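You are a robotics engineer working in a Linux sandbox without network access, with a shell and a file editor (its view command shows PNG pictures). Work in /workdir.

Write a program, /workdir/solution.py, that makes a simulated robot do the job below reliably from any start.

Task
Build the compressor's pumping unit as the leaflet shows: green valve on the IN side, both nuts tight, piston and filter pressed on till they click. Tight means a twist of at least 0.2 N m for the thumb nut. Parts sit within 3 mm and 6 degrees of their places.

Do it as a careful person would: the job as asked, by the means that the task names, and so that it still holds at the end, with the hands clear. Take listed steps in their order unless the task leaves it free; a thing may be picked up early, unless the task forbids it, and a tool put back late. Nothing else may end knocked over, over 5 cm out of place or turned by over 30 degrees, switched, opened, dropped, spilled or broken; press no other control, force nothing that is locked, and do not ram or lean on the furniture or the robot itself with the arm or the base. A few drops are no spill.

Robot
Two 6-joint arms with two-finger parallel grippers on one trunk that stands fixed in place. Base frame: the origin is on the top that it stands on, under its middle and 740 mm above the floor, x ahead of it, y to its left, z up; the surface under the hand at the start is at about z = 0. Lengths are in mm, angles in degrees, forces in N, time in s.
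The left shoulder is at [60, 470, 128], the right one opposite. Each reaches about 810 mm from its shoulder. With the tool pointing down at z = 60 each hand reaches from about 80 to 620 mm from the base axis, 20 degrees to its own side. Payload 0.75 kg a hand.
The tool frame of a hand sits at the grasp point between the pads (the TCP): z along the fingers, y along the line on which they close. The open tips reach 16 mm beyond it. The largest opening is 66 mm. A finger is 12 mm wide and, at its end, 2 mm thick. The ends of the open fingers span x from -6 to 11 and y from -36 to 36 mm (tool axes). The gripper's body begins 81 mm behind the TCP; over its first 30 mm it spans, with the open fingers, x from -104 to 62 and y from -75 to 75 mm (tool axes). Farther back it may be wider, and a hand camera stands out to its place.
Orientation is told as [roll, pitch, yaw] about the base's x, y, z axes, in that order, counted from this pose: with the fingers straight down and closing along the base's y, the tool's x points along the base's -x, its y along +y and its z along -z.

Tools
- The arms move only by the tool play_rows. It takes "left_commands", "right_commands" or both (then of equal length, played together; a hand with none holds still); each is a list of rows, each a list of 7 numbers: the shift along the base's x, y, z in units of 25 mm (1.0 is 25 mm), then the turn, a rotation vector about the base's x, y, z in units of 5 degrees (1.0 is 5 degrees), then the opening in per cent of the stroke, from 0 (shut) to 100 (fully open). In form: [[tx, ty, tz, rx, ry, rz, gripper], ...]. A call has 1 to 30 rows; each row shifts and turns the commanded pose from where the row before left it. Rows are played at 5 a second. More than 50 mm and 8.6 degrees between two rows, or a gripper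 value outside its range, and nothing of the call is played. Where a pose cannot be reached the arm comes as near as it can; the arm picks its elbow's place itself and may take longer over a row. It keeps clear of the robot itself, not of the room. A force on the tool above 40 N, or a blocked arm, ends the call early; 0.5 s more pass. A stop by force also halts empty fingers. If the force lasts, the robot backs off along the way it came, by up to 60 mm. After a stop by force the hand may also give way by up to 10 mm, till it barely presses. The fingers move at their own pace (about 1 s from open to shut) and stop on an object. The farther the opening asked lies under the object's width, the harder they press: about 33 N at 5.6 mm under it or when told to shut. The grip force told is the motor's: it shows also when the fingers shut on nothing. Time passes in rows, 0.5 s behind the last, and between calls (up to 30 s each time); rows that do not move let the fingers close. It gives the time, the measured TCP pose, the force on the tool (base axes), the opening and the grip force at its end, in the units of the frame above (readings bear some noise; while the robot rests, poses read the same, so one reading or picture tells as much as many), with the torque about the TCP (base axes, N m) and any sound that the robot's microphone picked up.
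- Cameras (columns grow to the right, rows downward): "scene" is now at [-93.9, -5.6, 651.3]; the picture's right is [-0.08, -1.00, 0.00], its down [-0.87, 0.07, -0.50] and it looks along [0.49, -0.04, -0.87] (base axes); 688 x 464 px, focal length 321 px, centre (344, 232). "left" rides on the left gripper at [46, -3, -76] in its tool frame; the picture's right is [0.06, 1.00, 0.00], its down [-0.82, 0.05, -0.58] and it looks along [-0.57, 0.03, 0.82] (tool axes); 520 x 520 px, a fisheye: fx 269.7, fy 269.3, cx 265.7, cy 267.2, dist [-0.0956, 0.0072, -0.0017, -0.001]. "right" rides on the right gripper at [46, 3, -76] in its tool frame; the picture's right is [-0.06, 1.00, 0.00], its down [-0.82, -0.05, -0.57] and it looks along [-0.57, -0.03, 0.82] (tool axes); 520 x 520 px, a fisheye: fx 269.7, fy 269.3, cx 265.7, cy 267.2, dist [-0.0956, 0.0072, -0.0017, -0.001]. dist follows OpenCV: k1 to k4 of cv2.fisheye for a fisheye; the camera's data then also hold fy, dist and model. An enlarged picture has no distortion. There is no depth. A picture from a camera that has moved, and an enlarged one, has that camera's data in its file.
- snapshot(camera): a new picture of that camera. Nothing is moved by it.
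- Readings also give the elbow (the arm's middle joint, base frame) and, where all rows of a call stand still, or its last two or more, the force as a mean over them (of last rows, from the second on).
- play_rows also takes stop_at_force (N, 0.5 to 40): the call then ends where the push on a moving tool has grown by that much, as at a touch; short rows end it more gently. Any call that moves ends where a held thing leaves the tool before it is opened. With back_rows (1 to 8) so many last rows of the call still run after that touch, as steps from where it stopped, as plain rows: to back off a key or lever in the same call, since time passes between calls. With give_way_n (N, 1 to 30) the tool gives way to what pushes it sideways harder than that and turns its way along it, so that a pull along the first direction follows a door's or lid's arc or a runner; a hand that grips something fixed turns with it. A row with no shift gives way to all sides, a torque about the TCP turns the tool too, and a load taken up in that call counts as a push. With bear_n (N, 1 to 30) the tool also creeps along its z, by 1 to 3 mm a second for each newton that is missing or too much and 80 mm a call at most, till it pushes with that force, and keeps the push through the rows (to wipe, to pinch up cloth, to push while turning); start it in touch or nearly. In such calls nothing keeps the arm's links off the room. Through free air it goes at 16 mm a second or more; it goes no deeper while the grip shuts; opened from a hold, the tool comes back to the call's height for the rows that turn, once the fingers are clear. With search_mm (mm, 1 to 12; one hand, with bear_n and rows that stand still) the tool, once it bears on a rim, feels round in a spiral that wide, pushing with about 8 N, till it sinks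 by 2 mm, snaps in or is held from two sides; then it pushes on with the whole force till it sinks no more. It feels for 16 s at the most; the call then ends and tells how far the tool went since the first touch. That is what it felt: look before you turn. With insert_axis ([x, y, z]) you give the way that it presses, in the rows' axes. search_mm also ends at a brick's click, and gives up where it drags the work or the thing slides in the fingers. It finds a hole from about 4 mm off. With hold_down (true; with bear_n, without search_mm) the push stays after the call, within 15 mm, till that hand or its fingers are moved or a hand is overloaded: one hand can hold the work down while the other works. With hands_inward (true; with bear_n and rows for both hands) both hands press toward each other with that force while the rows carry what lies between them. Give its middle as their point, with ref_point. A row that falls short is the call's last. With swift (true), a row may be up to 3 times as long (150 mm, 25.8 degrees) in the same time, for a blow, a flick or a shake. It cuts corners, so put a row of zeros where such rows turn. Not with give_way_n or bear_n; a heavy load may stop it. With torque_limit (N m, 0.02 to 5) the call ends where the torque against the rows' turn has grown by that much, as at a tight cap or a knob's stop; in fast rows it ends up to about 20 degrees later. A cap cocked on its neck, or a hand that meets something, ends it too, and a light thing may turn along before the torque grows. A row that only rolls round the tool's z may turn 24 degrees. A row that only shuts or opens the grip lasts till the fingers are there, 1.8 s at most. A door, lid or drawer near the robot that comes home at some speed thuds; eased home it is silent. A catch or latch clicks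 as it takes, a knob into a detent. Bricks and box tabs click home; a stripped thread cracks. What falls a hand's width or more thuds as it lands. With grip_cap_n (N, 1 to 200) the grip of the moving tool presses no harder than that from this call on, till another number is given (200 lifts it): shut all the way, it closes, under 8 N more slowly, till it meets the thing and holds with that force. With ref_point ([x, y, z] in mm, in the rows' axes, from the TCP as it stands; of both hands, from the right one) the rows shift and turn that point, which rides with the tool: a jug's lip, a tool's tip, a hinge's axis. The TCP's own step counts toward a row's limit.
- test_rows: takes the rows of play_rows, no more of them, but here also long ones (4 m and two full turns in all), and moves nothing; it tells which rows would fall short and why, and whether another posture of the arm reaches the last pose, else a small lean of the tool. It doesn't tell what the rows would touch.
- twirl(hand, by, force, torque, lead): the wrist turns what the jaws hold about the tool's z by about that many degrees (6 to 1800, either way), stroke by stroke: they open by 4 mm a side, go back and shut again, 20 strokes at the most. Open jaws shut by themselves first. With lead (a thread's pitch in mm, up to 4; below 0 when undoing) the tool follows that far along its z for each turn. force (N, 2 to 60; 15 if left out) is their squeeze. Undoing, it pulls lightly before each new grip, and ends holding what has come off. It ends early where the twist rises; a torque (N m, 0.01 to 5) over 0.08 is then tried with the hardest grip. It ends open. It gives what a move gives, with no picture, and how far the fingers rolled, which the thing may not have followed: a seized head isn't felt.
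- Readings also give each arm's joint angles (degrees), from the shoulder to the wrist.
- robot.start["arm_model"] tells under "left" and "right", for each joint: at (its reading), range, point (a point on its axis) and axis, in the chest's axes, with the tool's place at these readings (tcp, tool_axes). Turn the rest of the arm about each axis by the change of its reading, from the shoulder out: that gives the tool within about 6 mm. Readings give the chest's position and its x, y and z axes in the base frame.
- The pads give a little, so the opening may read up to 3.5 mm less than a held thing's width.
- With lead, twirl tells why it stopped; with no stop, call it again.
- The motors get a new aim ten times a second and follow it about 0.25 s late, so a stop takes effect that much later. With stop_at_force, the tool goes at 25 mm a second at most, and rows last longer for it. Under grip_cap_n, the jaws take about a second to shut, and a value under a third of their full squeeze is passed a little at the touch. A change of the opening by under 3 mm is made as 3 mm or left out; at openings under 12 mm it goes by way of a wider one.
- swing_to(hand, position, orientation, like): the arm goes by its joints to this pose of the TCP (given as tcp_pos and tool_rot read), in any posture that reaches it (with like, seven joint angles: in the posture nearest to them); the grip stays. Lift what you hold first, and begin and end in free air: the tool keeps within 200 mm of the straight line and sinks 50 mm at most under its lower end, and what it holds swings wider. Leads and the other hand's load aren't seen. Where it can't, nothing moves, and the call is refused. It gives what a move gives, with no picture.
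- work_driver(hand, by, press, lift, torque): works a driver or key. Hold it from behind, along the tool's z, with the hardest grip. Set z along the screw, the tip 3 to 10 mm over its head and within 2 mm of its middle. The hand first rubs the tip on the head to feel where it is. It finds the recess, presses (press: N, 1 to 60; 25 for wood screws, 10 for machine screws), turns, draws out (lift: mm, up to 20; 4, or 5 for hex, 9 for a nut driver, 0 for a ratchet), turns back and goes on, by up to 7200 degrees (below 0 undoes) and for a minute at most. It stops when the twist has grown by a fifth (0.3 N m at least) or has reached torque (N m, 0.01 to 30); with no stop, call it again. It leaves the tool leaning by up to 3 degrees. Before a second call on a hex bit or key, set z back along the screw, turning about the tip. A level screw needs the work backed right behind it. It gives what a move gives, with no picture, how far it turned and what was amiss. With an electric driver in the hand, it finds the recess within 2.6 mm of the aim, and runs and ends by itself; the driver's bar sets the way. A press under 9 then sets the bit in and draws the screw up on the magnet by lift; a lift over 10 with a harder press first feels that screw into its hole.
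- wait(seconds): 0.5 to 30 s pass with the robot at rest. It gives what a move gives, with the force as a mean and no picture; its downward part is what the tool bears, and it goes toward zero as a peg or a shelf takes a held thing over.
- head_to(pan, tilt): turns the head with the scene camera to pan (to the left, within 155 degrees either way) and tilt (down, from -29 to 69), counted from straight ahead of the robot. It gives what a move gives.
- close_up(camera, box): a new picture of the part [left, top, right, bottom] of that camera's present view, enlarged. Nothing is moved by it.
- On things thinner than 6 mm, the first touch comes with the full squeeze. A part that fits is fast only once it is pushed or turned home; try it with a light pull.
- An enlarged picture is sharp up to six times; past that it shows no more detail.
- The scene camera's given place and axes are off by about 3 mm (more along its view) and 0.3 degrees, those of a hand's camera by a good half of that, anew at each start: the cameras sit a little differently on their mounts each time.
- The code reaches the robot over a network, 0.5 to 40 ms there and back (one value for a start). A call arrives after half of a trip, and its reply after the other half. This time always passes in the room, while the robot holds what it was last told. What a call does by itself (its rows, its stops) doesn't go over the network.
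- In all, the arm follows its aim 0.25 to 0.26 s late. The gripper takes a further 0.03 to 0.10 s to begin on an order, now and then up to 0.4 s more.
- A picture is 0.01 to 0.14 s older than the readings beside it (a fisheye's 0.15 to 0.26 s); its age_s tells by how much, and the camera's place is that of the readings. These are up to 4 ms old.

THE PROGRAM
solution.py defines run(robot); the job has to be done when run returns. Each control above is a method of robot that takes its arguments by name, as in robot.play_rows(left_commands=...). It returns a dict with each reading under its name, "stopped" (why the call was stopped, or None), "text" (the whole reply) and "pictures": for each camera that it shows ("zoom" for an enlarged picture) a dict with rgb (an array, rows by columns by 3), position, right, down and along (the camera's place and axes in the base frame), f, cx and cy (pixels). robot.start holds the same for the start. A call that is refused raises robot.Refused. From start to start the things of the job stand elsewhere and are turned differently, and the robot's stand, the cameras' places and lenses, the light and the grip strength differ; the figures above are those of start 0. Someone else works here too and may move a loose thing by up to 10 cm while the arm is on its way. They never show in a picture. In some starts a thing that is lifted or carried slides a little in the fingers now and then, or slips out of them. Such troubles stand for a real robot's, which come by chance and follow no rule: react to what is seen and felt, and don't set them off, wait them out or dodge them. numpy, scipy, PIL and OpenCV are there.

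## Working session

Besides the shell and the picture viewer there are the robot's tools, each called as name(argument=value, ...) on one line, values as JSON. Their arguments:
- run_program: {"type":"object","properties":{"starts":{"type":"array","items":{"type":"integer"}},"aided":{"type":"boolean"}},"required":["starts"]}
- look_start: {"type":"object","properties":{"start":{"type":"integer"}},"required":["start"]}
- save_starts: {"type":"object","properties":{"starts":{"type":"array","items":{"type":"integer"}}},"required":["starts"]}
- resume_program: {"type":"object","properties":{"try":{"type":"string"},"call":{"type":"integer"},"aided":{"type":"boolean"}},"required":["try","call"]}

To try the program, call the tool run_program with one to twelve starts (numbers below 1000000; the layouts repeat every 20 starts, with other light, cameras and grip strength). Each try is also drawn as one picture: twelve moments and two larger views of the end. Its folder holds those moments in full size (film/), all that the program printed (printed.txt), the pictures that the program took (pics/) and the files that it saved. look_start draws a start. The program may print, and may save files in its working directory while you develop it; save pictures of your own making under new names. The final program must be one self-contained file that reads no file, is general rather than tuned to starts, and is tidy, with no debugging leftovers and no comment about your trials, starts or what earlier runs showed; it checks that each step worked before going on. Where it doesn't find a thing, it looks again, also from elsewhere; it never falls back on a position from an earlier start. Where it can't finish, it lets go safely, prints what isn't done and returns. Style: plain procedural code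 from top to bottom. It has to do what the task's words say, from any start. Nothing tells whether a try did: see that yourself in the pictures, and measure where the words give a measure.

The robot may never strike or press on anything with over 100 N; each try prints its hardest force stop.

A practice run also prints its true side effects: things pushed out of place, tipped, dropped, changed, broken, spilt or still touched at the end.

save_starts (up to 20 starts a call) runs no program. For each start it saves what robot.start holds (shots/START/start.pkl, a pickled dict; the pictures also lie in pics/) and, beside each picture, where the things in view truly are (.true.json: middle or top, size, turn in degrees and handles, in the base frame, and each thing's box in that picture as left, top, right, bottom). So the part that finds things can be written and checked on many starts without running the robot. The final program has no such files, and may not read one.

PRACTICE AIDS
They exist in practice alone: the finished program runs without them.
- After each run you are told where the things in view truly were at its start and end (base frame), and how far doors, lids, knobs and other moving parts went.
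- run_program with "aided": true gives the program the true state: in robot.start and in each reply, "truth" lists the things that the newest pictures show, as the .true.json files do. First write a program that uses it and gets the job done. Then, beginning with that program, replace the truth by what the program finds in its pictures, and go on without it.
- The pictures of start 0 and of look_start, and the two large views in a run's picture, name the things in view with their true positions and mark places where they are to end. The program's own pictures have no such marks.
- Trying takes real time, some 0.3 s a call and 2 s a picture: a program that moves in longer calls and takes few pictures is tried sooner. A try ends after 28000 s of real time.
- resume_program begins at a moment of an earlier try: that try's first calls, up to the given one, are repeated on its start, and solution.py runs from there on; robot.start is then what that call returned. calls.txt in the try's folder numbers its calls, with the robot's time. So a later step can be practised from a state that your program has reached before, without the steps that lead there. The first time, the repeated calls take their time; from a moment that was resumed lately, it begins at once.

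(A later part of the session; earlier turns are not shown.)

```bash
cd /workdir; ls runs/034_start40 | head -30; cat runs/034_start40/log.txt | cut -c1-200
```

```text
calls.txt
cp_0.pkl
cp_1.pkl
cp_10.pkl
cp_11.pkl
cp_2.pkl
cp_3.pkl
cp_4.pkl
cp_5.pkl
cp_6.pkl
cp_7.pkl
cp_8.pkl
cp_9.pkl
cp_cal.pkl
film
film.png
fit000.jpg
fit001.jpg
fit002.jpg
fit003.jpg
fit004.jpg
fit005.jpg
fit006.jpg
fit007.jpg
fit008.jpg
fit009.jpg
fit010.jpg
fit011.jpg
fit012.jpg
fit013.jpg
  labels 1.33 -1
survey cra[323  30] nut[214 -28] nut[ 276 -201] lin[450 167] spa[301 -91] fil[228 -88]L spa[ 466 -229] fin[389 326] val[454 -27] pis[272 235] hea[ 209 -332] red[ 223 -205] gre[119 -76] missing []
== checkpoint cal call 34 t 57.8
piston left leans -5/-5 cost 0.0/0.3 True  t 57.8 call 35
[0]  locate piston [-5.8 -1.3  0. ] 0.01
## Trouble with the piston: the piston is not where it was
survey cra[323  30] nut[214 -28] nut[ 276 -201] lin[450 167] fil[228 -88]L spa[301 -91] spa[ 466 -229] fin[389 326] val[454 -27] hea[ 209 -332] pis[192 207] red[ 223 -205] gre[119 -76] missing []
piston left leans -5/-5 cost 0.0/0.3 True  t 77.9 call 51
[1]  locate piston [0.2 0.5 0.8] 0.88
  settle [ 0.1 -0.3 10. ] [-0.1 -0.1  0.8]
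  gripped 30.3 27.9 [-0.5  0.6 -0.9]
[2]  pump [0.5 0.1 0.3] [ 0.  -0.  -0.4] 0.88 256 
[3]  hold [-0.1  0.2  0.5] [0.2 0.2 0. ] [0.93] 30.3
  settle [-1.8  2.4  8.2] [ 0.9  0.3 -0. ]
  sink 9>8.4 12>9.6 left 0.6 [-0.2, 0.1, 11.2]
  foot at [-0.2 -0.4  0.6]
  settle [0.6 0.2 9.3] [-1.2  0.9 -2. ] [ 0.  -0.5  0.8]
  sink 8>4.8 3>0.1 3>0.1 left 1.0 [1.8, -1.1, 14.6]
  >> 80 play_rows snap
  press 18 [ 0.4 -2.6 -1.3] [0.5, -0.3, 19.7]
[4]  seated 0.0 [0.2 0.1 0.1] 0.83 349
== checkpoint 0 call 83 t 131.3
liner left leans 5/5 cost 0.0/0.7 True  t 131.3 call 84
[5]  locate liner [-0.2  0.7  0.6] 0.84
  settle [0.8 1.5 9.2] [0.4 0.  0.2]
  gripped 37.2 26.9 [-0.   0.2 -0.6]
[6]  pump [ 0.1  0.8 -0.1] [-0.   0.   0.1] 0.87 237 
[7]  hold [-0.5  0.3  2.6] [-0.  -0.4  0. ] [0.88] 37.2
  settle [-2.2  1.8  8.3] [ 0.  -1.2  0.2] [ 1.3  0.4 -1. ] [-0.9  0.9  0. ] [0.1 0.2 0.6]
  sink 9>8.5 16>15.7 16>15.2 5>3.3 left -0.1 [2.4, -3.2, 7.5]
  foot at [ 0.2 -0.5 -0.1]
[8]  seated 0.0 [-0.4  0.4 -0. ] 0.95 319
== checkpoint 1 call 110 t 169.1
finned cylinder left leans 5/5 cost 0.0/0.7 True  t 169.1 call 111
[9]  locate finned cylinder [-0.3  0.1  0.3] 0.91
  settle [-0.9 -0.4  8.8] [0.5 0.4 0.6]
  gripped 51.9 29.1 [ 0.9 -0.  -0. ]
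[10]  pump [ 0.  -0.5 -0.2] [ 0.  -0.   0.1] 0.73 107 [-38.9 -38.9   0. ]
[11]  hold [ 0.2  0.2 -0.1] [ 0.3 -0.3  0. ] [0.87] 51.9
  settle [-2.6 -1.8  8.2] [1.8 1.3 0.2] [-2.  -1.7  4. ] [ 0.9  0.7 -2.6] [-0.9 -0.4  2.7] [ 1.  -0.7 -3.8] [0.3 0.8 1.4]
  sink 9>8.3 16>17.1 16>15.0 16>15.8 16>15.8 16>14.2 16>14.8 left 0.4 [2.5, -3.8, 0.7]
  foot at [-1.3  2.   0.4]
[12]  seated 0.0 [-1.4  3.1 -0.6] 0.98 203
== checkpoint 2 call 144 t 218.7
valve plate right leans 15/15 cost 0.2/2.6 True  t 218.7 call 145
[13]  locate valve plate [ 0.1 -0.8  0.6] 0.98
  settle [-0.  -2.4  8.6] [ 0.2 -0.  -0.7]
  gripped 51.9 29.5 [ 0.9  0.7 -1.2]
[14]  pump [-1.   1.9 -0.4] [ 0.  -0.   0.1] 0.78 113 [-55.   0.   0.]
[15]  hold [-0.4 -0.1 -0.4] [ 0.3  0.3 -0.2] [0.93] 51.9
  settle [-3.6  2.3  8.9] [ 3.  -1.6 -3.2] [-0.9 -0.1  1.4] [0.1 0.7 0.2]
  sink 9>10.6 16>15.0 16>13.3 16>14.3 3>-0.0 3>-0.0 3>0.1 left 0.8 [4.1, 5.5, 14.2]
  foot at [-0.2 -0.5  0.9]
[16]  seated 0.0 [-1.1 -1.3  0.8] 0.98 180
== checkpoint 3 call 178 t 267.2
green valve right leans 15/15 cost 0.3/2.8 True  t 267.2 call 179
[17]  locate green valve [-0.3 -0.5  0.2] 1.0
  settle [ 0.1 -0.3  7.9] [-0.   0.9 -1. ]
  gripped 14.6 22.3 [-0.1  0.1 -2.7]
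[18]  pump [-0.3  0.1  0.1] [-0. -0. -0.] 0.92 144 
[19]  hold [-0.  -0.3  0. ] [ 0.3 -0.5 -0. ] [0.97] 14.6
  settle [-1.2 -1.9  9. ] [-0.5 -0.1  2.6] [0.1 0.6 2. ] [0.8 0.3 1.3]
  sink 9>9.9 3>-0.0 3>-0.0 3>0.4 3>-0.0 left 1.1 [1.3, 2.4, 10.5]
  foot at [0.8 1.  1.1]
[20]  seated 0.0 [-0.3  0.4 -0.1] 0.95 107
== checkpoint 4 call 205 t 301.2
red valve right leans 10/10 cost 0.1/2.4 True  t 301.2 call 206
[21]  locate red valve [-0.6  0.   0.1] 0.96
  settle [ 0.9 -2.1  8.2] [-0.4  1.  -0.1]
  gripped 14.6 24.3 [-1.1  1.  -0.5]
[22]  pump [ 0.2  0.  -0.1] [-0.  -0.  -0.1] 0.94 139 
[23]  hold [-0.7 -0.4  0. ] [ 0.3 -0.2 -0. ] [0.97] 14.6
  settle [ 0.3 -0.6 11. ] [ 0.1 -0.4  1.3]
  sink 9>5.8 5>0.7 5>0.1 left 4.7 [7.2, 13.5, 8.6]
  foot at [1.5 2.  4.7]
[24]  pump [0.1 0.1 0. ] [-0. -0. -0.] 0.97 138 
[25]  hold [ 0.  -0.   0.1] [0.1 0.1 0. ] [0.97] 14.6
  settle [ 0.  -0.8  9.2] [-0.9 -0.4  0.4]
  sink 9>3.9 5>1.4 5>-0.0 left 5.1 [8.3, 13.6, 8.5]
  foot at [1.  2.8 5.1]
[26]  pump [-0.4 -0.8 -0. ] [-0.  -0.  -0.2] 0.93 138 
[27]  hold [ 0.   0.  -0.2] [-0.1  0.  -0. ] [0.98] 14.6
  settle [-0.4 -0.1  9.9] [-0.5 -0.6  0. ]
  sink 9>2.3 5>2.6 7>0.0 left 5.1 [6.9, 10.7, 11.2]
  foot at [0.8 2.4 5.1]
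[28]  pump [-0.1 -0.3 -0.1] [-0.  -0.  -0.1] 0.95 138 
[29]  hold [-0.  -0.   0.2] [-0. -0.  0.] [0.98] 14.6
  settle [ 0.1 -0.8  8.8] [ 0.6 -0.7 -0.2]
  sink 9>3.7 5>1.0 left 5.1 [6.6, 12.8, 4.6]
  foot at [1.9 1.3 5.1]
## Trouble with the red valve: the red valve does not go on
[30]  hold [ 0.4 -0.   2.2] [-0.  0.  0.] [0.94] 14.6
  settle [-0.3 -1.  10. ] [0.8 0.9 0.9]
  sink 7>5.2 left -0.2 [0.0, 0.4, 10.1]
survey cra[321  31] nut[ 276 -201] nut[214 -28] fil[228 -88]L spa[ 466 -229] spa[301 -91] hea[ 209 -332] red[ 224 -204] missing []
red valve right leans 10/10 cost 0.1/2.4 True  t 377.2 call 274
[31]  locate red valve [-0.7 -0.1  0.1] 0.93
  settle [ 0.6 -0.5 10.3] [-0.2  0.9 -0.5]
  gripped 14.6 23.7 [-0.4  0.5 -0.7]
[32]  pump [ 0.5  0.1 -0.2] [-0.  -0.  -0.2] 0.91 138 
[33]  hold [-1.2 -0.3  0.2] [ 0.1 -0.1 -0. ] [0.95] 14.6
  settle [ 0.8 -1.5  8.6] [-0.9 -0.3  2.4] [-1.2  0.2  0.2] [ 2.3 -0.9 -1.6] [-1.5  0.8  1.9] [ 1.1 -0.3  1.9] [ 0.1  0.7 -0.2]
  sink 9>4.9 5>-0.2 left 5.1 [7.5, 12.5, 8.6]
  foot at [0.9 2.6 5.2]
[34]  pump [ 0.  -0.1 -0. ] [-0. -0. -0.] 0.98 138 
[35]  hold [ 0.   0.  -0.1] [0. 0. 0.] [0.95] 14.6
  settle [ 0.4 -0.   8.7] [-0.6 -0.2  0.5]
  sink 9>1.1 5>1.7 left 7.7 [8.3, 15.0, 7.0]
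  foot at [0.7 1.7 7.7]
[36]  pump [-0.3 -0.5  0.1] [-0.  -0.  -0.1] 0.92 138 
[37]  hold [-0.  -0.   0.2] [0. 0. 0.] [0.98] 14.6
  settle [ 0.7 -0.9  9.6] [-0.   0.2 -0.6]
  sink 9>3.8 5>0.5 left 5.1 [7.2, 14.6, 8.6]
  foot at [1.  3.  5.1]
[38]  pump [-0.3 -1.  -0. ] [-0.  -0.  -0.3] 0.93 138 
[39]  hold [ 0.   0.  -0.1] [ 0.  0. -0.] [0.96] 14.6
  settle [-0.3 -0.5  8.1] [-0.1 -0.1  1.5]
  sink 9>4.0 5>2.2 5>0.1 left 5.2 [6.1, 11.1, 10.7]
  foot at [2.2 2.3 5.2]
## Trouble with the red valve: the red valve does not go on
[40]  hold [ 0.3 -0.1  2.6] [ 0.  -0.1 -0. ] [0.94] 14.6
  settle [-0.9 -1.   9. ] [-0.1  0.6 -0.2]
  sink 6>3.9 left -0.1 [-2.0, -2.2, 12.3]
survey cra[321  30] nut[ 276 -201] nut[214 -28] fil[228 -88]L spa[ 466 -229] spa[301 -91] hea[ 209 -332] red[ 223 -203] missing []
red valve right leans 10/10 cost 0.1/2.4 True  t 461.2 call 344
[41]  locate red valve [-0.5  0.1  0.1] 0.95
  settle [ 1.  -0.3  9.8] [ 0.8  0.3 -0.5]
  gripped 14.6 24.5 [ 0.3 -0.2 -1.9]
[42]  pump [ 0.4  0.  -0.1] [-0.  -0.  -0.2] 0.95 138 
[43]  hold [-0.5 -0.4  0.3] [ 0.1 -0.1 -0. ] [0.95] 14.6
  settle [-0.1 -0.5  7.6] [-0.1 -0.7  6.2] [ 0.5  0.2 -1.6]
  sink 9>4.1 5>-0.2 left 4.5 [4.7, 9.3, 17.1]
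  foot at [1.5 2.3 4.5]
[44]  pump [-0.  -0.4  0. ] [-0.  -0.  -0.1] 0.93 138 
[45]  hold [ 0.1 -0.  -0. ] [0.1 0.5 0. ] [0.97] 14.6
  settle [-0.3 -0.8  7.8] [0.4 0.  1.6]
  sink 9>7.2 6>-0.0 5>-0.2 left 4.6 [4.2, 7.1, 18.9]
  foot at [2.1 2.5 4.6]
[46]  pump [-0.3 -0.1 -0.1] [-0.  -0.  -0.1] 0.91 138 
[47]  hold [ 0.1  0.  -0. ] [0.  0.2 0. ] [0.97] 14.6
  settle [0.5 0.  9.7] [0.5 0.2 1.9] [-1.5  0.5  1.6] [ 1.8 -0.3 -2.3] [-0.8  0.   1.4]
  sink 9>3.9 5>2.2 5>-0.0 left 5.2 [6.7, 9.6, 15.5]
  foot at [1.1 3.2 5.2]
[48]  pump [-0.1 -0.7 -0.1] [-0.  -0.  -0.2] 0.92 138 
[49]  hold [-0. -0.  0.] [0. 0. 0.] [0.97] 14.6
  settle [ 1.1 -0.8 10.3] [ 0.4 -1.1  1.4] [-2.   1.6 -0.7] [ 1.3 -0.7 -0.3] [-1.  -0.3  1.3]
  sink 9>4.0 5>2.0 5>-0.2 left 5.5 [2.5, 5.1, 11.2]
  foot at [1.2 3.2 5.5]
## Trouble with the red valve: the red valve does not go on
[50]  hold [-0. -0.  0.] [0.  0.1 0. ] [0.94] 14.6
  settle [ 1.7 -1.1  9.8] [-1.4  1.3  0.3]
  sink 6>4.7 left -0.4 [-0.3, -0.5, 12.1]
survey cra[320  28] nut[214 -28] nut[ 276 -201] fil[228 -88]L spa[ 466 -229] spa[301 -91] hea[ 209 -332] red[ 222 -200] missing []
red valve right leans 10/10 cost 0.1/2.3 True  t 550.6 call 418
[51]  locate red valve [-0.4 -0.   0. ] 0.95
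  settle [-0.2 -0.4  8.8] [-0.7 -0.3  1.5]
  gripped 14.6 24.8 [-0.4 -0.6  1. ]
[52]  pump [ 0.5  0.1 -0.2] [-0.  -0.  -0.2] 0.92 140 
[53]  hold [-0.4 -0.4  1.1] [ 0.1 -0.2 -0. ] [0.95] 14.6
  settle [-0.2 -1.6  8.7] [ 0.3 -0.2  6.4] [-0.1 -0.1  1.9]
  sink 9>7.7 6>2.5 4>0.3 3>0.5 left 0.8 [3.3, 4.5, 21.3]
  foot at [2.6 3.7 0.9]
[54]  pump [-0.6 -1.2 -0.1] [-0.  -0.  -0.4] 0.93 138 
[55]  hold [ 2.6 -0.  -0.7] [ 0.   8.4 -0. ] [0.97] 14.6
  settle [0.1 0.7 9.2] [1.  1.2 2.4] [0.8 1.5 1.6] [-0.1 -0.3  2.4]
  sink 9>2.5 5>0.8 left 9.1 [7.4, 13.0, 17.1]
  foot at [1.9 2.8 9.3]
[56]  pump [-1.4  0.1 -0. ] [ 0.  -0.  -0.3] 0.34 135 
## Trouble with the red valve: the pump is not where it was
[57]  hold [ 0.  -0.  -0.1] [0. 0. 0.] [0.92] 14.6
  settle [1.4 0.1 9. ] [-0.7 -1.5 -0.1]
  sink 6>3.7 left 0.3 [0.6, 0.4, 9.2]
survey cra[318  21] nut[214 -28] nut[ 276 -201] fil[228 -88]L spa[301 -91] spa[ 466 -229] hea[ 209 -332] red[ 221 -201] missing []
red valve right leans 10/10 cost 0.1/2.3 True  t 615.9 call 473
[58]  locate red valve [-0.6  0.1  0.1] 0.95
  settle [-1.8  0.2  8. ] [ 1.4 -0.3 -0.2]
  gripped 14.6 24.2 [ 1.2 -0.8 -0.7]
[59]  pump [ 0.4 -0.  -0.2] [-0.  -0.  -0.3] 0.91 139 
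[60]  hold [-0.3 -0.4  0.3] [ 0.  -0.1 -0. ] [0.97] 14.6
  settle [-1.2 -1.2  8.3] [ 0.4 -0.8  0.9]
  sink 9>6.0 7>2.8 4>0.8 3>0.4 left 1.0 [4.5, 7.7, 18.1]
  foot at [2.6 2.4 1. ]
[61]  seated 0.0 [0.8 0.1 0.6] 0.96 107
== checkpoint 5 call 496 t 648.4
head right leans 10/10 cost 0.1/1.1 True  t 648.4 call 497
[62]  locate head [ 0.4 -0.3  0.1] 0.94
  settle [0.4 1.2 9.7] [ 1.6 -1.4 -0.7] [-1.   0.5 -0.2]
  gripped 51.9 30.8 [-1.1  0.1 -0.7]
[63]  pump [-0.4 -0.4 -0.2] [0. 0. 0.] 0.84 95 [-55.   0.   0.]
[64]  hold [ 0.2 -0.3 -0.2] [-0.1 -0.2 -0. ] [0.89] 51.9
  settle [-1.5  2.7  7.7] [-0.  -1.5 -0.3] [ 1.1 -0.4  0.3] [-0.9  0.1 -1.1]
  sink 9>5.3 5>3.5 16>18.2 16>14.2 4>0.5 3>0.2 3>-0.0 left 1.1 [8.9, 14.0, 7.3]
  foot at [0.4 0.  1.2]
[65]  seated 0.0 [-0.5 -0.7  0.8] 0.94 256
== checkpoint 6 call 529 t 692.8
spacer right leans 20/20 cost 0.3/3.0 True  t 692.8 call 531
[66]  locate spacer [-0.1 -0.1  0.5] 0.99
  settle [-1.2  1.1 10.6] [ 0.7 -0.  -1.4]
  gripped 15.0 23.6 [ 1.  -0.8 -1.6]
[67]  pump [0.  0.1 0. ] [-0.  0.  0.] 0.96 77 
[68]  hold [ 0.3 -0.3 -0.5] [0.1 0.4 0. ] [0.93] 15.0
  settle [ 0.6 -0.6  8.8] [-0.  -0.3  1.7]
  sink 9>11.3 12>9.2 3>-0.0 3>-0.0 left 1.3 [6.9, 11.3, 6.3]
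  foot at [-0.2 -0.4  1.3]
[69]  seated 0.0 [-0.6  0.   0.7] 0.93 69
== checkpoint 7 call 554 t 722.7
spacer right leans -5/-5 cost 0.2/2.4 True  t 722.7 call 555
[70]  locate spacer [ 0.5 -0.6  0.2] 0.98
  settle [-1.4 -1.9  8.6] [ 0.7 -0.1  0.4]
  gripped 15.0 23.1 [ 0.2 -1.1 -1.6]
[71]  pump [ 0.1 -0.9  0.1] [ 0.  -0.   0.1] 0.92 106 
[72]  hold [ 1.  -0.4 -0.4] [-0.   0.4 -0. ] [0.95] 15.0
  settle [ 0.1 -0.8 10.3] [-0.   0.8  4.6] [ 0.1 -0.4 -4.2] [-0.1 -0.6 -0.5]
  sink 9>4.5 5>0.3 left 14.7 [7.3, 13.8, 7.8]
  foot at [ 0.   0.5 14.8]
[73]  pump [-0.1  0.2  0. ] [ 0.  -0.  -0.1] 0.9 106 
[74]  hold [-0.  0.  0.] [ 0.  0. -0.] [0.97] 15.0
  settle [-0.3  0.6  9.4] [-0.   0.6 -0.2]
  sink 9>5.9 5>6.7 9>6.5 3>-0.1 3>0.0 3>0.1 left 0.7 [6.2, 11.3, 10.3]
  foot at [0.2 1.1 0.8]
[75]  seated 0.0 [-0.1  0.   0.4] 0.98 81
== checkpoint 8 call 592 t 772.7
nut right leans 15/15 cost 0.2/6.5 [170.  72.  -0.]  t 772.7 call 633
[76]  locate nut [-0.2 -0.5  0.3] 0.97
  settle [-0.5 -0.9  9.6] [ 0.1  0.6 -0.3]
  gripped 24.8 32.6 [-0.1  0.1 -1. ]
[77]  hold [-0.4 -0.4 -0.3] [0.  0.2 0. ] [0.98] 24.8
  settle [-0.4 -1.5  9.8] [-0.6 -0.5 -0.3]
  sink 6>2.9 3>-0.2 3>0.5 left 0.5 [0.8, -0.7, 14.5]
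## Trouble with the nut: there is no nut that a hand can get at
survey cra[318  21] nut[214 -28] nut[169  74] fil[228 -88]L missing []
nut left leans -0/0 cost 0.1/2.6 True 300 t 821.5 call 746
[78]  locate nut [-0.3  0.4  1. ] 0.95
  settle [0.4 0.2 9.3] [-0.2  1.   0.3]
  gripped 25.0 26.6 [-1.2  1.1 -0.8]
[79]  pump [ 0.5  0.1 -0.7] [-0. -0.  0.] 0.88 112 [55.  0.  0.]
[80]  hold [0.1 0.4 0.4] [ 0.1  0.2 -0. ] [0.96] 25.0
  settle [ 0.2  1.1 12.1] [ 0.3  0.3 -2.1] [-0.2  0.7  1.3]
  sink 9>6.5 9>0.1 left 6.7 [5.2, -8.0, 10.7]
  foot at [-0.5  0.2  6.7]
  stroke 300 300 0.15 [2.2 0.9 0.5] [ 1.5 -0.3 17.5] 25.0 [5.8, -8.9, 9.4]
  stroke 300 600 0.15 [ 1.8 -0.2 -0.1] [2.2 0.6 3.7] 22.8 [-0.9, -0.3, 6.2]
  stroke 300 900 0.15 [ 1.6 -1.8  0.7] [ 3.   0.6 16. ] 25.0 [0.3, -0.2, 5.5]
  stroke 300 1199 0.15 [2.2 0.  0.1] [ 3.7  0.5 13.2] 25.0 [3.8, -2.5, 8.1]
  stroke 300 1499 0.15 [ 1.1 -1.7  0.8] [ 3.   0.8 14.4] 25.0 [5.0, -6.4, 1.2]
  stroke 300 1799 0.15 [ 2.5 -0.2  0.3] [ 3.   0.8 12.2] 24.8 [3.9, -3.9, 8.6]
  stroke 300 2099 0.15 [ 2.2 -0.9  0.1] [ 4.5  0.6 12.9] 25.0 [6.7, -7.4, 2.4]
  >> 796 play_rows stopped in row 6 (left hand): the torque grew by the amount asked; the commanded pose is now the measured one
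  stroke 93 2192 0.15 [-0.7  0.2 -1.3] [-1.8 -0.9  9.1] 25.0 [-3.3, 6.3, -0.2]
  >> 800 play_rows stopped in row 9 (left hand): the torque grew by the amount asked; the commanded pose is now the measured one
  stroke 18 2210 0.25 [-1.3 -1.  -1.2] [ 5.4 -0.5 18.5] 24.8 [-1.3, 3.4, -1.0]
  >> 804 play_rows stopped in row 9 (left hand): the torque grew by the amount asked; the commanded pose is now the measured one
  stroke 18 2228 0.25 [-2.1 -2.5 -0.2] [-0.  -0.2 11.8] 24.8 [-3.3, 4.6, -1.8]
[81]  seated 0.0 [0.3 0.9 1. ] 0.97 172
== checkpoint 9 call 810 t 943.2
nut right leans 5/5 cost 0.6/3.3 True 300 t 943.2 call 811
[82]  locate nut [-0.4 -0.2  0.6] 0.99
  settle [ 1.5 -1.9 10.5] [-1.3 -0.2 -1.2]
  gripped 25.0 26.3 [-1.7 -0.4 -2.7]
[83]  pump [ 0.2 -0.1 -0.2] [ 0.   0.  -0.1] 0.93 91 [ -0. -55.   0.]
[84]  hold [-0.4 -0.3  0.1] [0.  0.1 0. ] [0.97] 25.0
  settle [ 2.8 -1.4  6.9] [-1.4  0.9  3.5] [ 0.8 -0.5 -0.2]
  sink 9>2.9 5>0.1 left 8.8 [5.1, 7.5, 5.0]
  foot at [ 0.8 -1.   8.9]
[85]  pump [0.3 0.3 0. ] [-0.   0.  -0.3] 0.93 89 [ -0. -55.   0.]
[86]  hold [ 0.  -0.   0.1] [0.1 0.1 0. ] [0.97] 25.0
  settle [ 3.2  1.2 10.5] [-2.5 -0.3  0.4] [ 2.3 -0.  -1.6] [-1.5 -0.2 -0.3] [ 0.4 -0.5  3.4] [ 0.2  1.2 -4.7] [-0.3 -1.4  1.5]
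  sink 9>4.6 5>0.1 left 8.8 [9.0, 14.3, 9.2]
  foot at [-0.3 -1.8  8.8]
[87]  pump [-0.2 -0.3 -0.2] [-0.  0.  0.] 0.94 88 [ -0. -55.   0.]
[88]  hold [ 0.4 -0.   0.2] [0.4 1.1 0. ] [0.97] 25.0
  settle [ 1.2 -0.9 12.2] [-0.1  1.4 -4.4] [-0.4  0.9  1. ]
  sink 9>5.2 5>-0.0 5>0.1 left 7.7 [8.0, 13.2, 10.1]
  foot at [-0.8  0.8  7.7]
  stroke 300 300 0.15 [ 2.1 -2.8  0. ] [ 1.8 -0.  16.4] 25.0 [-3.4, -7.8, 7.3]
  stroke 300 600 0.15 [1.7 0.5 0.3] [ 2.3 -0.1 15.8] 24.8 [-3.6, -5.6, 0.1]
  stroke 300 900 0.15 [ 2.5 -1.9  0. ] [ 2.5 -0.1 14.7] 24.8 [-6.1, -9.9, 0.6]
  stroke 300 1200 0.15 [ 2.1 -3.4  0.2] [ 3.2  0.2 14.9] 24.8 [-7.9, -12.3, 0.0]
  stroke 300 1500 0.15 [ 1.5 -4.1  0.3] [ 3.9 -0.1 13.2] 24.8 [-6.6, -11.6, 0.2]
  stroke 300 1800 0.15 [ 1.9 -3.5  0.2] [ 2.8  0.1 13.5] 24.8 [-6.7, -11.0, -0.3]
  stroke 300 2101 0.15 [ 1.2 -3.6  0.2] [ 2.3  0.  12. ] 24.8 [-7.1, -11.3, -0.4]
  >> 891 play_rows stopped in row 6 (right hand): the torque grew by the amount asked; the commanded pose is now the measured one
  stroke 84 2185 0.15 [ 1.6 -3.5 -2.3] [ 0.9  0.1 11.7] 25.0 [-8.4, -13.5, -1.3]
  >> 895 play_rows stopped in row 3 (right hand): the torque grew by the amount asked; the commanded pose is now the measured one
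  stroke 4 2189 0.25 [ 2.2 -0.7 -1.1] [ 5.1  0.5 14.4] 24.8 [-7.1, -10.1, -4.0]
  stroke 29 2218 0.25 [-0.3  1.5  2.1] [0.1 0.4 3.4] 24.5 [4.9, 7.6, -0.2]
  >> 903 play_rows stopped in row 3 (right hand): the torque grew by the amount asked; the commanded pose is now the measured one
  stroke 4 2222 0.21 [ 2.5 -0.7 -2. ] [0.8 0.5 8.3] 24.8 [-7.0, -10.8, -8.5]
[89]  seated 0.0 [-0.  -1.   1.1] 0.99 173
== checkpoint 10 call 909 t 1104.0
filter right leans -0/-0 cost 0.1/12.5 [ 206.  -238.    14.8]  t 1104.0 call 910
[90]  locate filter [-0.3 -0.7  1. ] 0.82
  settle [-0.1 -0.3  9. ] [-0.3  0.6 -0.3]
  gripped 28.1 32.2 [-0.4 -0.6 -1.9]
[91]  hold [-0.2 -0.4  0.1] [-0.1 -0.4  0. ] [0.87] 28.1
  settle [-1.5  0.6  9.9] [ 1.  -0.  -0.2]
  sink 6>3.0 3>0.4 left 0.4 [-3.3, -5.2, 27.1]
filter right leans -35/55 cost 1.0/6.0 [ 206. -216.   -0.]  t 1136.0 call 929
[92]  locate filter [-6.1 -0.4  0.3] 0.89
  settle [-0.6 -1.2  8.4] [-0.7  0.4 -0.5]
  gripped 28.6 32.7 [-1.1 -0.1 -1. ]
[93]  hold [-0.9 -0.3 -0.5] [-0.4 -3.1  0. ] [0.83, 0.84] 28.6
  settle [2.2 0.1 9. ] [-0.8 -0.4 -0. ]
  sink 6>3.9 left 0.1 [1.0, -1.9, 10.0]
filter right leans 10/10 cost 0.1/0.9 True  t 1164.0 call 947
[94]  locate filter [-1.5 -0.4  0.6] 0.87
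  settle [-1.7  0.   8.7] [ 0.6 -0.1 -0.5]
  gripped 28.1 32.7 [ 0.7 -1.5 -1.9]
[95]  pump [-0.4 -0.2  0.1] [ 0.   0.  -0.1] 0.95 99 
[96]  hold [-0.7 -0.5  0.7] [0.1 0.3 0. ] [0.93] 28.1
  settle [ 1.2 -0.7  9.6] [-0.5 -0.3  0.2]
  sink 9>8.1 10>5.9 4>-0.0 4>0.1 left 2.1 [6.7, 11.9, 10.0]
  foot at [ 0.7 -0.   2.1]
  settle [0.  0.4 9.8] [ 0.9 -0.1 -1.4]
  sink 8>0.8 5>0.2 left 5.0 [7.1, 12.3, 11.2]
  press 18 [ 0.2 -1.4  1.5] [4.9, 7.5, 18.2]
  >> 978 play_rows snap
  press 22 [-0.1 -1.3  0.6] [1.7, 4.3, 27.8]
[97]  seated 0.0 [-0.   0.1  1.1] 0.89 141
== checkpoint 11 call 981 t 1207.6
## Not done: []
```

```bash
cd /workdir; cat dev/fits.py; python3 dev/fits.py 034_40:18,19,20,22,23,61
```

```text
import sys,glob,cv2,numpy as np
ims=[]
for a in sys.argv[1:]:
    d,ks=a.split(':')
    for k in ks.split(','):
        im=cv2.imread(glob.glob('/workdir/runs/%s/fit%03d.jpg'%(d.replace('_','_start'),int(k)))[0]); s=480/max(im.shape[:2]); im=cv2.resize(im,None,fx=s,fy=s,interpolation=cv2.INTER_AREA)
        ims.append(np.pad(im,((0,480-im.shape[0]),(0,480-im.shape[1]),(0,0))))
while len(ims)%3 and len(ims)>3: ims.append(0*ims[0])
cv2.imwrite('/tmp/m.png',np.vstack([np.hstack(ims[i:i+3]) for i in range(0,len(ims),3)]))
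```

View /tmp/m.png

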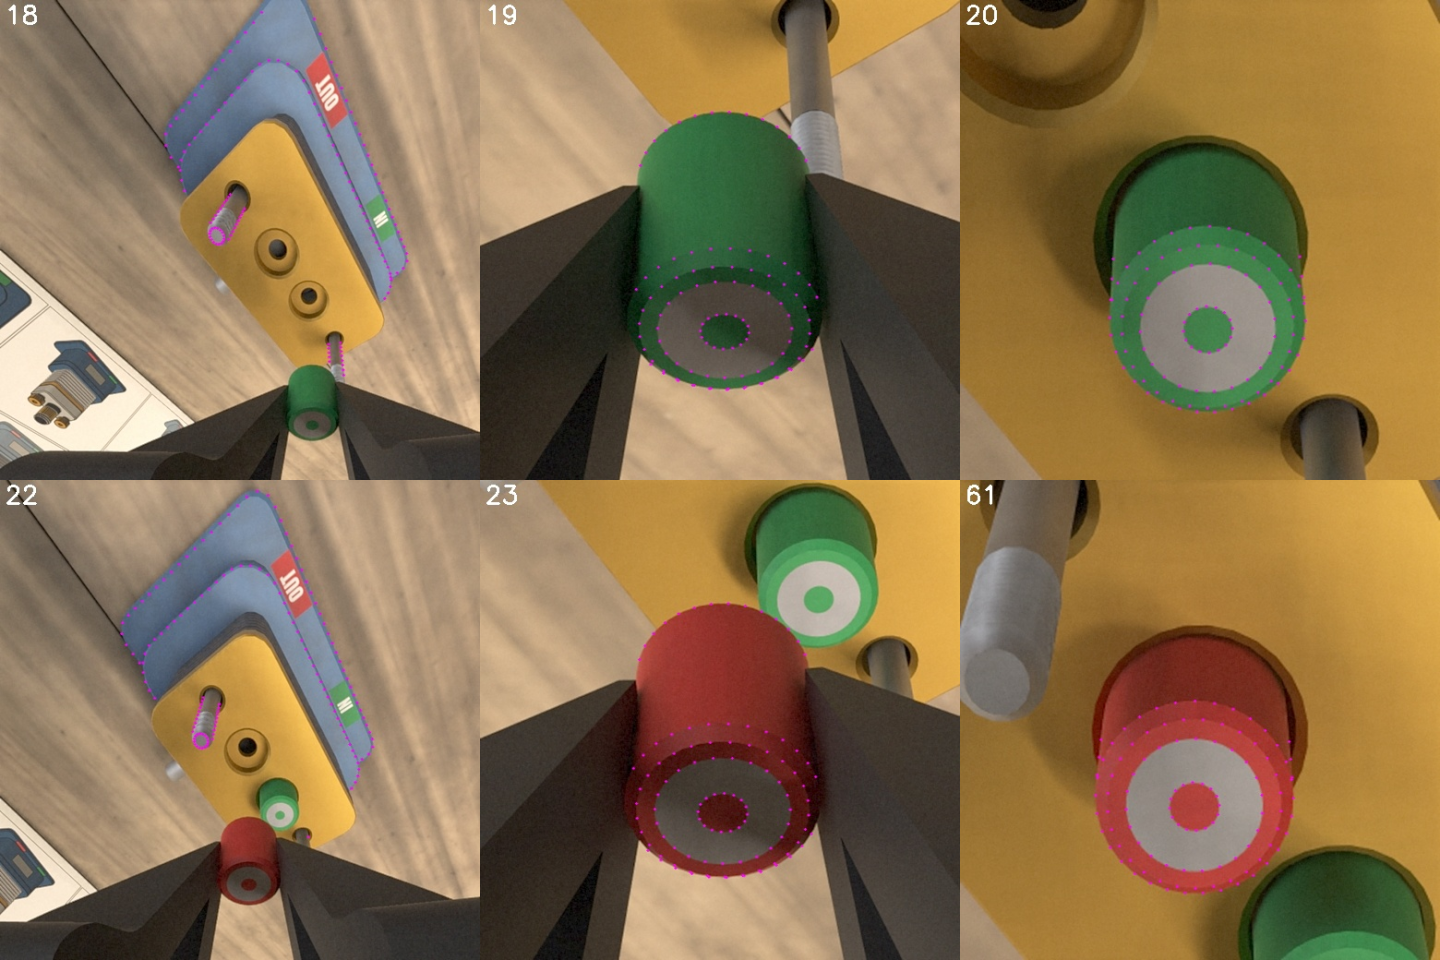

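```bash
cd /workdir; grep -n -A200 "checkpoint 8" runs/034_start46/log.txt | grep -v "settle" | cut -c1-150 | sed 's/stopped in row \([0-9]*\).*/STOP \1/' | head -120
```

```text
106:== checkpoint 8 call 287 t 405.7
107-nut right leans -0/-0 cost 0.0/2.2 True 300 t 405.7 call 289
108-[36]  locate nut [-0.  -0.4  0.7] 0.96
110-  gripped 25.1 22.0 [-1.2 -0.8 -1.6]
111-[37]  pump [-0.8 -1.4 -0.1] [0. 0. 0.] 0.82 124 [ 38.9 -38.9   0. ]
112-[38]  hold [ 0.7  0.6 -0.3] [ 0.2  0.  -0. ] [0.97] 25.1
114-  sink 9>4.6 5>0.1 left 7.1 [3.5, 11.9, 7.8]
115-  foot at [ 0.9 -0.2  7.1]
116-  stroke 300 300 0.15 [-1.   1.3  0.3] [ 2.2 -1.3 17.1] 25.1 [5.2, 10.8, 4.4]
117-  stroke 300 599 0.15 [-1.5  1.2  0.5] [4.6 1.7 8.8] 24.9 [-0.4, -0.5, 7.2]
118-  stroke 300 899 0.15 [-1.   2.3  0.4] [-1.1  2.  14.7] 25.0 [0.1, -2.2, 1.8]
119-  stroke 300 1199 0.15 [-0.1  1.6  0.6] [ 2.2  1.6 14.4] 25.0 [3.0, 10.1, 5.2]
120-  stroke 300 1499 0.15 [0.3 1.5 0.8] [ 3.4  1.7 13.8] 24.9 [-0.7, -0.4, 2.0]
121-  stroke 300 1799 0.15 [-0.5  1.9  0.2] [ 2.9  1.8 13.2] 24.9 [5.3, 18.9, 0.6]
122-  stroke 300 2099 0.15 [ 0.2  2.  -0.3] [ 2.3  1.6 11.1] 24.9 [-1.5, 1.8, 2.5]
123-  >> 338 play_rows STOP 6
124-  stroke 115 2215 0.15 [ 0.8 -2.  -1.6] [ 1.6 -1.7 11.9] 25.1 [0.2, 2.4, 0.1]
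125-## Trouble with the nut: the fingers have missed the nut
126-survey cra[215 -20] nut[ 325 -328] fil[373 -77]L missing []
127-[39]  pump [-0.1 -1.  -0.1] [0.  0.  0.2] 0.96 95 
128-[40]  seated 0.0 [ 0.3 -0.3  0.8] 0.97 172
129-[41]  seated 6.0 [ 0.3 -0.2 -5.1] 0.97 171
131-  sink left -5.6 [5.4, 13.2, 4.1]
132-  >> 363 play_rows STOP 2
133-  stroke 7 2006 0.15 [-2.5 -0.2 -1.4] [ 3.7 -0.8 14.5] 25.0 [2.1, 6.5, 7.9]
134-  stroke 29 2035 0.25 [-2.3  0.   1.6] [ 1.3 -0.2  4.6] 24.9 [3.7, 11.3, -0.9]
135-  stroke 29 2064 0.25 [0.5 1.9 1.9] [ 6.2 -0.3 13.5] 24.9 [-0.3, 0.3, -0.9]
136-  stroke 29 2093 0.21 [-0.5 -0.1  1.9] [ 1.5 -0.4 14.9] 24.9 [2.0, 5.8, -0.6]
137-  stroke 29 2122 0.21 [-0.5  0.2  1.7] [ 6.  -0.4  9.8] 24.8 [-0.5, 0.9, -2.6]
138-  >> 383 play_rows STOP 2
139-  stroke 6 2128 0.15 [-1.3 -1.  -1.1] [ 0.3 -0.7 12.6] 25.1 [1.7, 6.1, 3.8]
140-  stroke 28 2157 0.25 [-0.5  0.6  2.2] [ 2.5 -0.4  8.1] 24.9 [0.1, -2.0, -0.6]
141-  stroke 29 2186 0.25 [-2.1  0.9  1.8] [-0.2 -0.1 13.3] 24.9 [3.7, 10.5, 6.0]
142-  stroke 29 2215 0.21 [-0.6  1.5  1.7] [ 3.8 -0.3 11.3] 25.0 [2.5, 2.5, 0.0]
143-  >> 399 play_rows STOP 4
144-  stroke 7 2222 0.21 [ 2.4 -0.5 -0.8] [ 3.3 -0.6 14.3] 25.0 [-1.8, -8.0, -0.1]
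145-  >> 403 play_rows STOP 2
146-  stroke 6 2227 0.15 [-2.2  0.5 -0.7] [ 1.5 -0.5 10.9] 25.0 [2.7, 7.5, 9.1]
147-  stroke 28 2256 0.25 [0.1 0.5 1.7] [ 4.2 -0.2  9.4] 24.9 [-0.2, 0.8, -0.9]
148-  stroke 29 2284 0.25 [-1.7  0.8  1.8] [ 3.1 -0.3  9.4] 24.9 [1.9, 5.5, -0.4]
149-  stroke 29 2313 0.21 [1.5 0.1 1.3] [ 4.7 -0.3 14. ] 25.0 [-3.2, -8.1, -2.8]
150-  stroke 29 2342 0.21 [1.1 0.  1.4] [ 1.3 -0.2 13.7] 24.9 [-1.1, -1.3, -0.5]
151-  >> 423 play_rows STOP 2
152-  stroke 6 2348 0.15 [-0.7 -0.5 -0.8] [ 3.4 -0.7  7.7] 25.1 [1.7, 7.3, 3.7]
153-  stroke 28 2377 0.25 [1.6 0.8 2.5] [ 2.4 -0.2 13.1] 24.8 [-3.2, -11.0, 0.4]
154-  stroke 29 2405 0.25 [-2.6  0.8  1.5] [ 3.8 -0.3 11.9] 24.9 [2.9, 7.5, -0.2]
155-  stroke 29 2434 0.21 [ 0.9 -0.8  1.3] [ 0.4 -0.2 12.7] 24.9 [-3.3, -13.5, 0.2]
156-  stroke 29 2463 0.21 [-0.8  1.   2.2] [ 4.6 -0.4 11.2] 24.8 [1.9, 3.8, 0.9]
157-## Trouble with the nut: the fingers slip on the nut
158-survey cra[215 -20] nut[ 325 -328] fil[373 -77]L missing []
159-[42]  pump [-0.4 -0.9  0.2] [ 0.  0. -0.] 0.95 95 
160-[43]  seated 0.0 [ 0.4 -0.2  0.7] 0.95 172
161-[44]  seated 6.0 [ 0.4 -0.2 -5.2] 0.96 172
163-  sink left -5.7 [3.9, 13.5, 3.4]
164-  >> 464 play_rows STOP 2
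165-  stroke 6 2059 0.15 [ 1.8 -0.4 -1.2] [ 3.3 -0.8 13.9] 25.2 [-2.8, -8.2, 0.0]
166-  stroke 29 2088 0.25 [0.4 0.2 1.2] [-0.7  0.  10.7] 24.8 [-0.8, -2.8, 10.5]
167-  stroke 29 2118 0.25 [-1.   0.8  1.3] [ 3.5 -0.4  7.3] 24.8 [4.2, 8.0, -0.1]
168-  >> 476 play_rows STOP 3
169-  stroke 3 2121 0.21 [-2.2  0.6 -1.8] [ 5.3 -0.7 14.7] 24.8 [1.6, 3.0, 4.9]
170-  stroke 29 2150 0.21 [-0.2  1.5  1.2] [ 2.6 -0.3 12.8] 25.0 [-1.0, -1.4, 4.4]
171-  >> 484 play_rows STOP 2
172-  stroke 5 2155 0.15 [-1.7 -0.5 -1.8] [ 1.7 -0.8  9.3] 25.1 [1.4, 3.9, 1.9]
173-  stroke 29 2184 0.25 [ 1.3 -0.1  1.9] [ 0.1 -0.1 13.7] 24.9 [-2.1, -8.8, 4.5]
174-  stroke 29 2213 0.25 [-1.5  0.9  2.2] [ 5.  -0.4  4.6] 24.9 [3.4, 9.3, 0.3]
175-  stroke 29 2242 0.21 [-0.4  1.4  1.4] [ 5.8 -0.4 12.9] 24.9 [-0.2, 0.6, 0.0]
176-  >> 500 play_rows STOP 7
177-  stroke 15 2257 0.21 [-0.3 -0.3 -1. ] [-0.1 -0.6 13.6] 25.0 [1.9, 8.1, 5.7]
178-  >> 504 play_rows STOP 3
179-  stroke 9 2266 0.15 [-1.2  0.7 -0.8] [ 3.3 -0.9  9.3] 25.1 [3.9, 10.8, 6.4]
180-  stroke 29 2295 0.25 [-1.5  1.2  1.7] [ 1.1 -0.2  9.5] 25.0 [3.6, 7.0, 1.9]
181-  stroke 29 2324 0.25 [-0.5  0.8  1.2] [ 2.6 -0.3  9.9] 24.9 [2.3, 2.2, -0.9]
182-  stroke 29 2353 0.21 [1.9 0.3 1.8] [ 6.  -0.2 14.1] 25.0 [-3.1, -9.5, -4.3]
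183-  >> 520 play_rows STOP 8
184-  stroke 17 2370 0.21 [ 3.4  0.9 -0.5] [ 1.8 -0.7  9.4] 25.0 [-2.1, -6.2, 0.3]
185-  >> 524 play_rows STOP 3
186-  stroke 10 2379 0.15 [-1.   1.  -0.7] [ 1.5 -0.7  8.4] 25.2 [4.2, 9.6, 6.2]
187-  stroke 29 2408 0.25 [-1.2  0.7  1.5] [ 2.3 -0.3  5.9] 25.0 [3.3, 10.1, -0.3]
188-  stroke 29 2437 0.25 [-1.3  1.4  1.7] [ 4.1 -0.2 11.7] 25.0 [2.0, 3.9, 0.1]
189-  >> 536 play_rows STOP 10
190-  stroke 21 2458 0.21 [ 0.2 -0.1 -1.6] [ 3.6 -0.4 11.5] 25.0 [1.9, 4.0, 6.3]
191-  >> 540 play_rows STOP 6
192-  stroke 13 2471 0.21 [ 2.8  0.4 -0.5] [ 1.4 -0.8 11.4] 24.8 [-1.7, -7.4, 0.2]
193-[45]  seated 0.0 [ 0.7 -0.2  0.8] 0.97 172
194-== checkpoint 9 call 546 t 864.1
195-nut right leans -0/-0 cost 0.0/2.5 True 300 t 864.1 call 547
196-[46]  locate nut [-0.1 -0.5  0.4] 1.0
198-  gripped 25.0 26.7 [-0.9  0.7  0.6]
199-[47]  pump [ 0.3 -0.7 -0.1] [ 0.  0. -0.] 0.89 95 [ -0. -55.   0.]
200-[48]  hold [ 0.8  0.7 -0.2] [ 0.1  0.1 -0. ] [0.97] 25.0
202-  sink 9>5.2 5>0.3 5>3.3 5>4.2 left -1.0 [1.5, 0.5, 17.0]
203-  foot at [ 1.8  0.3 -0.9]
204-  stroke 300 300 0.15 [-1.3  1.4  0.5] [ 2.  -0.9 11.2] 24.9 [4.6, 8.5, 7.7]
205-  stroke 300 600 0.15 [-2.1  0.   0.4] [ 4.4 -0.8  7.5] 25.1 [2.3, -0.3, 7.5]
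206-  stroke 300 900 0.15 [-1.8  0.6 -0.1] [ 2.2 -0.8 15.7] 24.9 [4.7, 7.8, -0.4]
207-  stroke 300 1200 0.15 [-1.8  1.9  0.4] [ 3.1 -0.7 14.6] 25.0 [4.0, 7.2, 4.6]
208-  stroke 300 1500 0.15 [-2.1  2.1  0.4] [ 3.1 -0.6 13.3] 24.8 [4.3, 4.3, 5.1]
209-  stroke 300 1800 0.15 [-0.4  1.7  0.5] [ 3.1 -0.8 13.6] 24.9 [0.1, -5.3, 1.6]
210-  stroke 300 2100 0.15 [0.2 2.  0.5] [ 2.9 -0.8 12.2] 24.9 [4.7, 9.0, 0.7]
211-  >> 600 play_rows STOP 5
212-  stroke 85 2185 0.15 [ 0.3 -0.9 -1.3] [ 2.5  0.5 12.3] 25.1 [-1.4, 0.3, -0.3]
213-  stroke 29 2214 0.25 [-1.5  0.7  2.1] [ 6.2 -0.1 11.8] 24.8 [0.7, 3.7, 0.4]
214-  stroke 29 2243 0.25 [-1.3  0.6  1.6] [ 2.7  0.  12.3] 24.9 [2.6, 5.4, 0.3]
215-  stroke 29 2272 0.21 [-1.8  0.   1.6] [ 3.5  0.1 11.9] 24.8 [1.9, 6.6, 0.7]
216-  >> 616 play_rows STOP 4
217-  stroke 6 2277 0.21 [ 0.   0.1 -0.8] [ 4.  -0.2 11.2] 25.0 [-0.6, 1.0, -0.6]
218-  >> 620 play_rows STOP 2
219-  stroke 4 2282 0.15 [ 1.7 -2.4 -0.6] [ 3.7 -0.4 11.7] 25.0 [0.3, 4.0, 5.0]
220-  stroke 28 2310 0.25 [-0.6  1.6  1.9] [ 1.2  0.1 11.5] 24.8 [0.9, -0.5, 2.7]
221-  stroke 29 2339 0.25 [-2.7  0.5  1.6] [ 2.1 -0.2 10.4] 24.9 [1.7, 5.3, 1.3]
222-  stroke 29 2368 0.21 [-0.1 -0.6  1.5] [ 1.3 -0.1 12.2] 24.9 [-1.1, -9.1, 1.3]
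223-  stroke 29 2397 0.21 [-1.5  1.4  1.5] [ 4.6 -0.2  9. ] 24.8 [2.9, 5.6, 0.1]
224-  >> 640 play_rows STOP 2
225-  stroke 5 2402 0.15 [ 1.3 -1.3 -0.8] [ 2.9 -0.3 12.4] 25.1 [0.0, -0.1, -0.3]
226-  stroke 29 2431 0.25 [0.4 1.4 1.9] [ 1.5 -0.  10.8] 24.8 [-1.3, -7.5, 1.9]
227-  stroke 29 2460 0.25 [-1.8  1.6  1.6] [-0.3 -0.1  9.4] 24.6 [4.0, 8.2, 2.8]
228-  stroke 29 2489 0.21 [1.4 1.  1. ] [ 4.8  0.1 12.4] 24.9 [-4.4, -12.2, -1.4]
229-  stroke 29 2518 0.21 [1.4 0.1 1.6] [ 3.   0.  10.5] 24.8 [0.0, -1.6, -0.8]
230-  >> 660 play_rows STOP 2
231-  stroke 4 2522 0.15 [ 1.6 -1.1 -1.4] [ 3.4 -0.2 11.6] 25.2 [-0.1, -0.4, -0.1]
```

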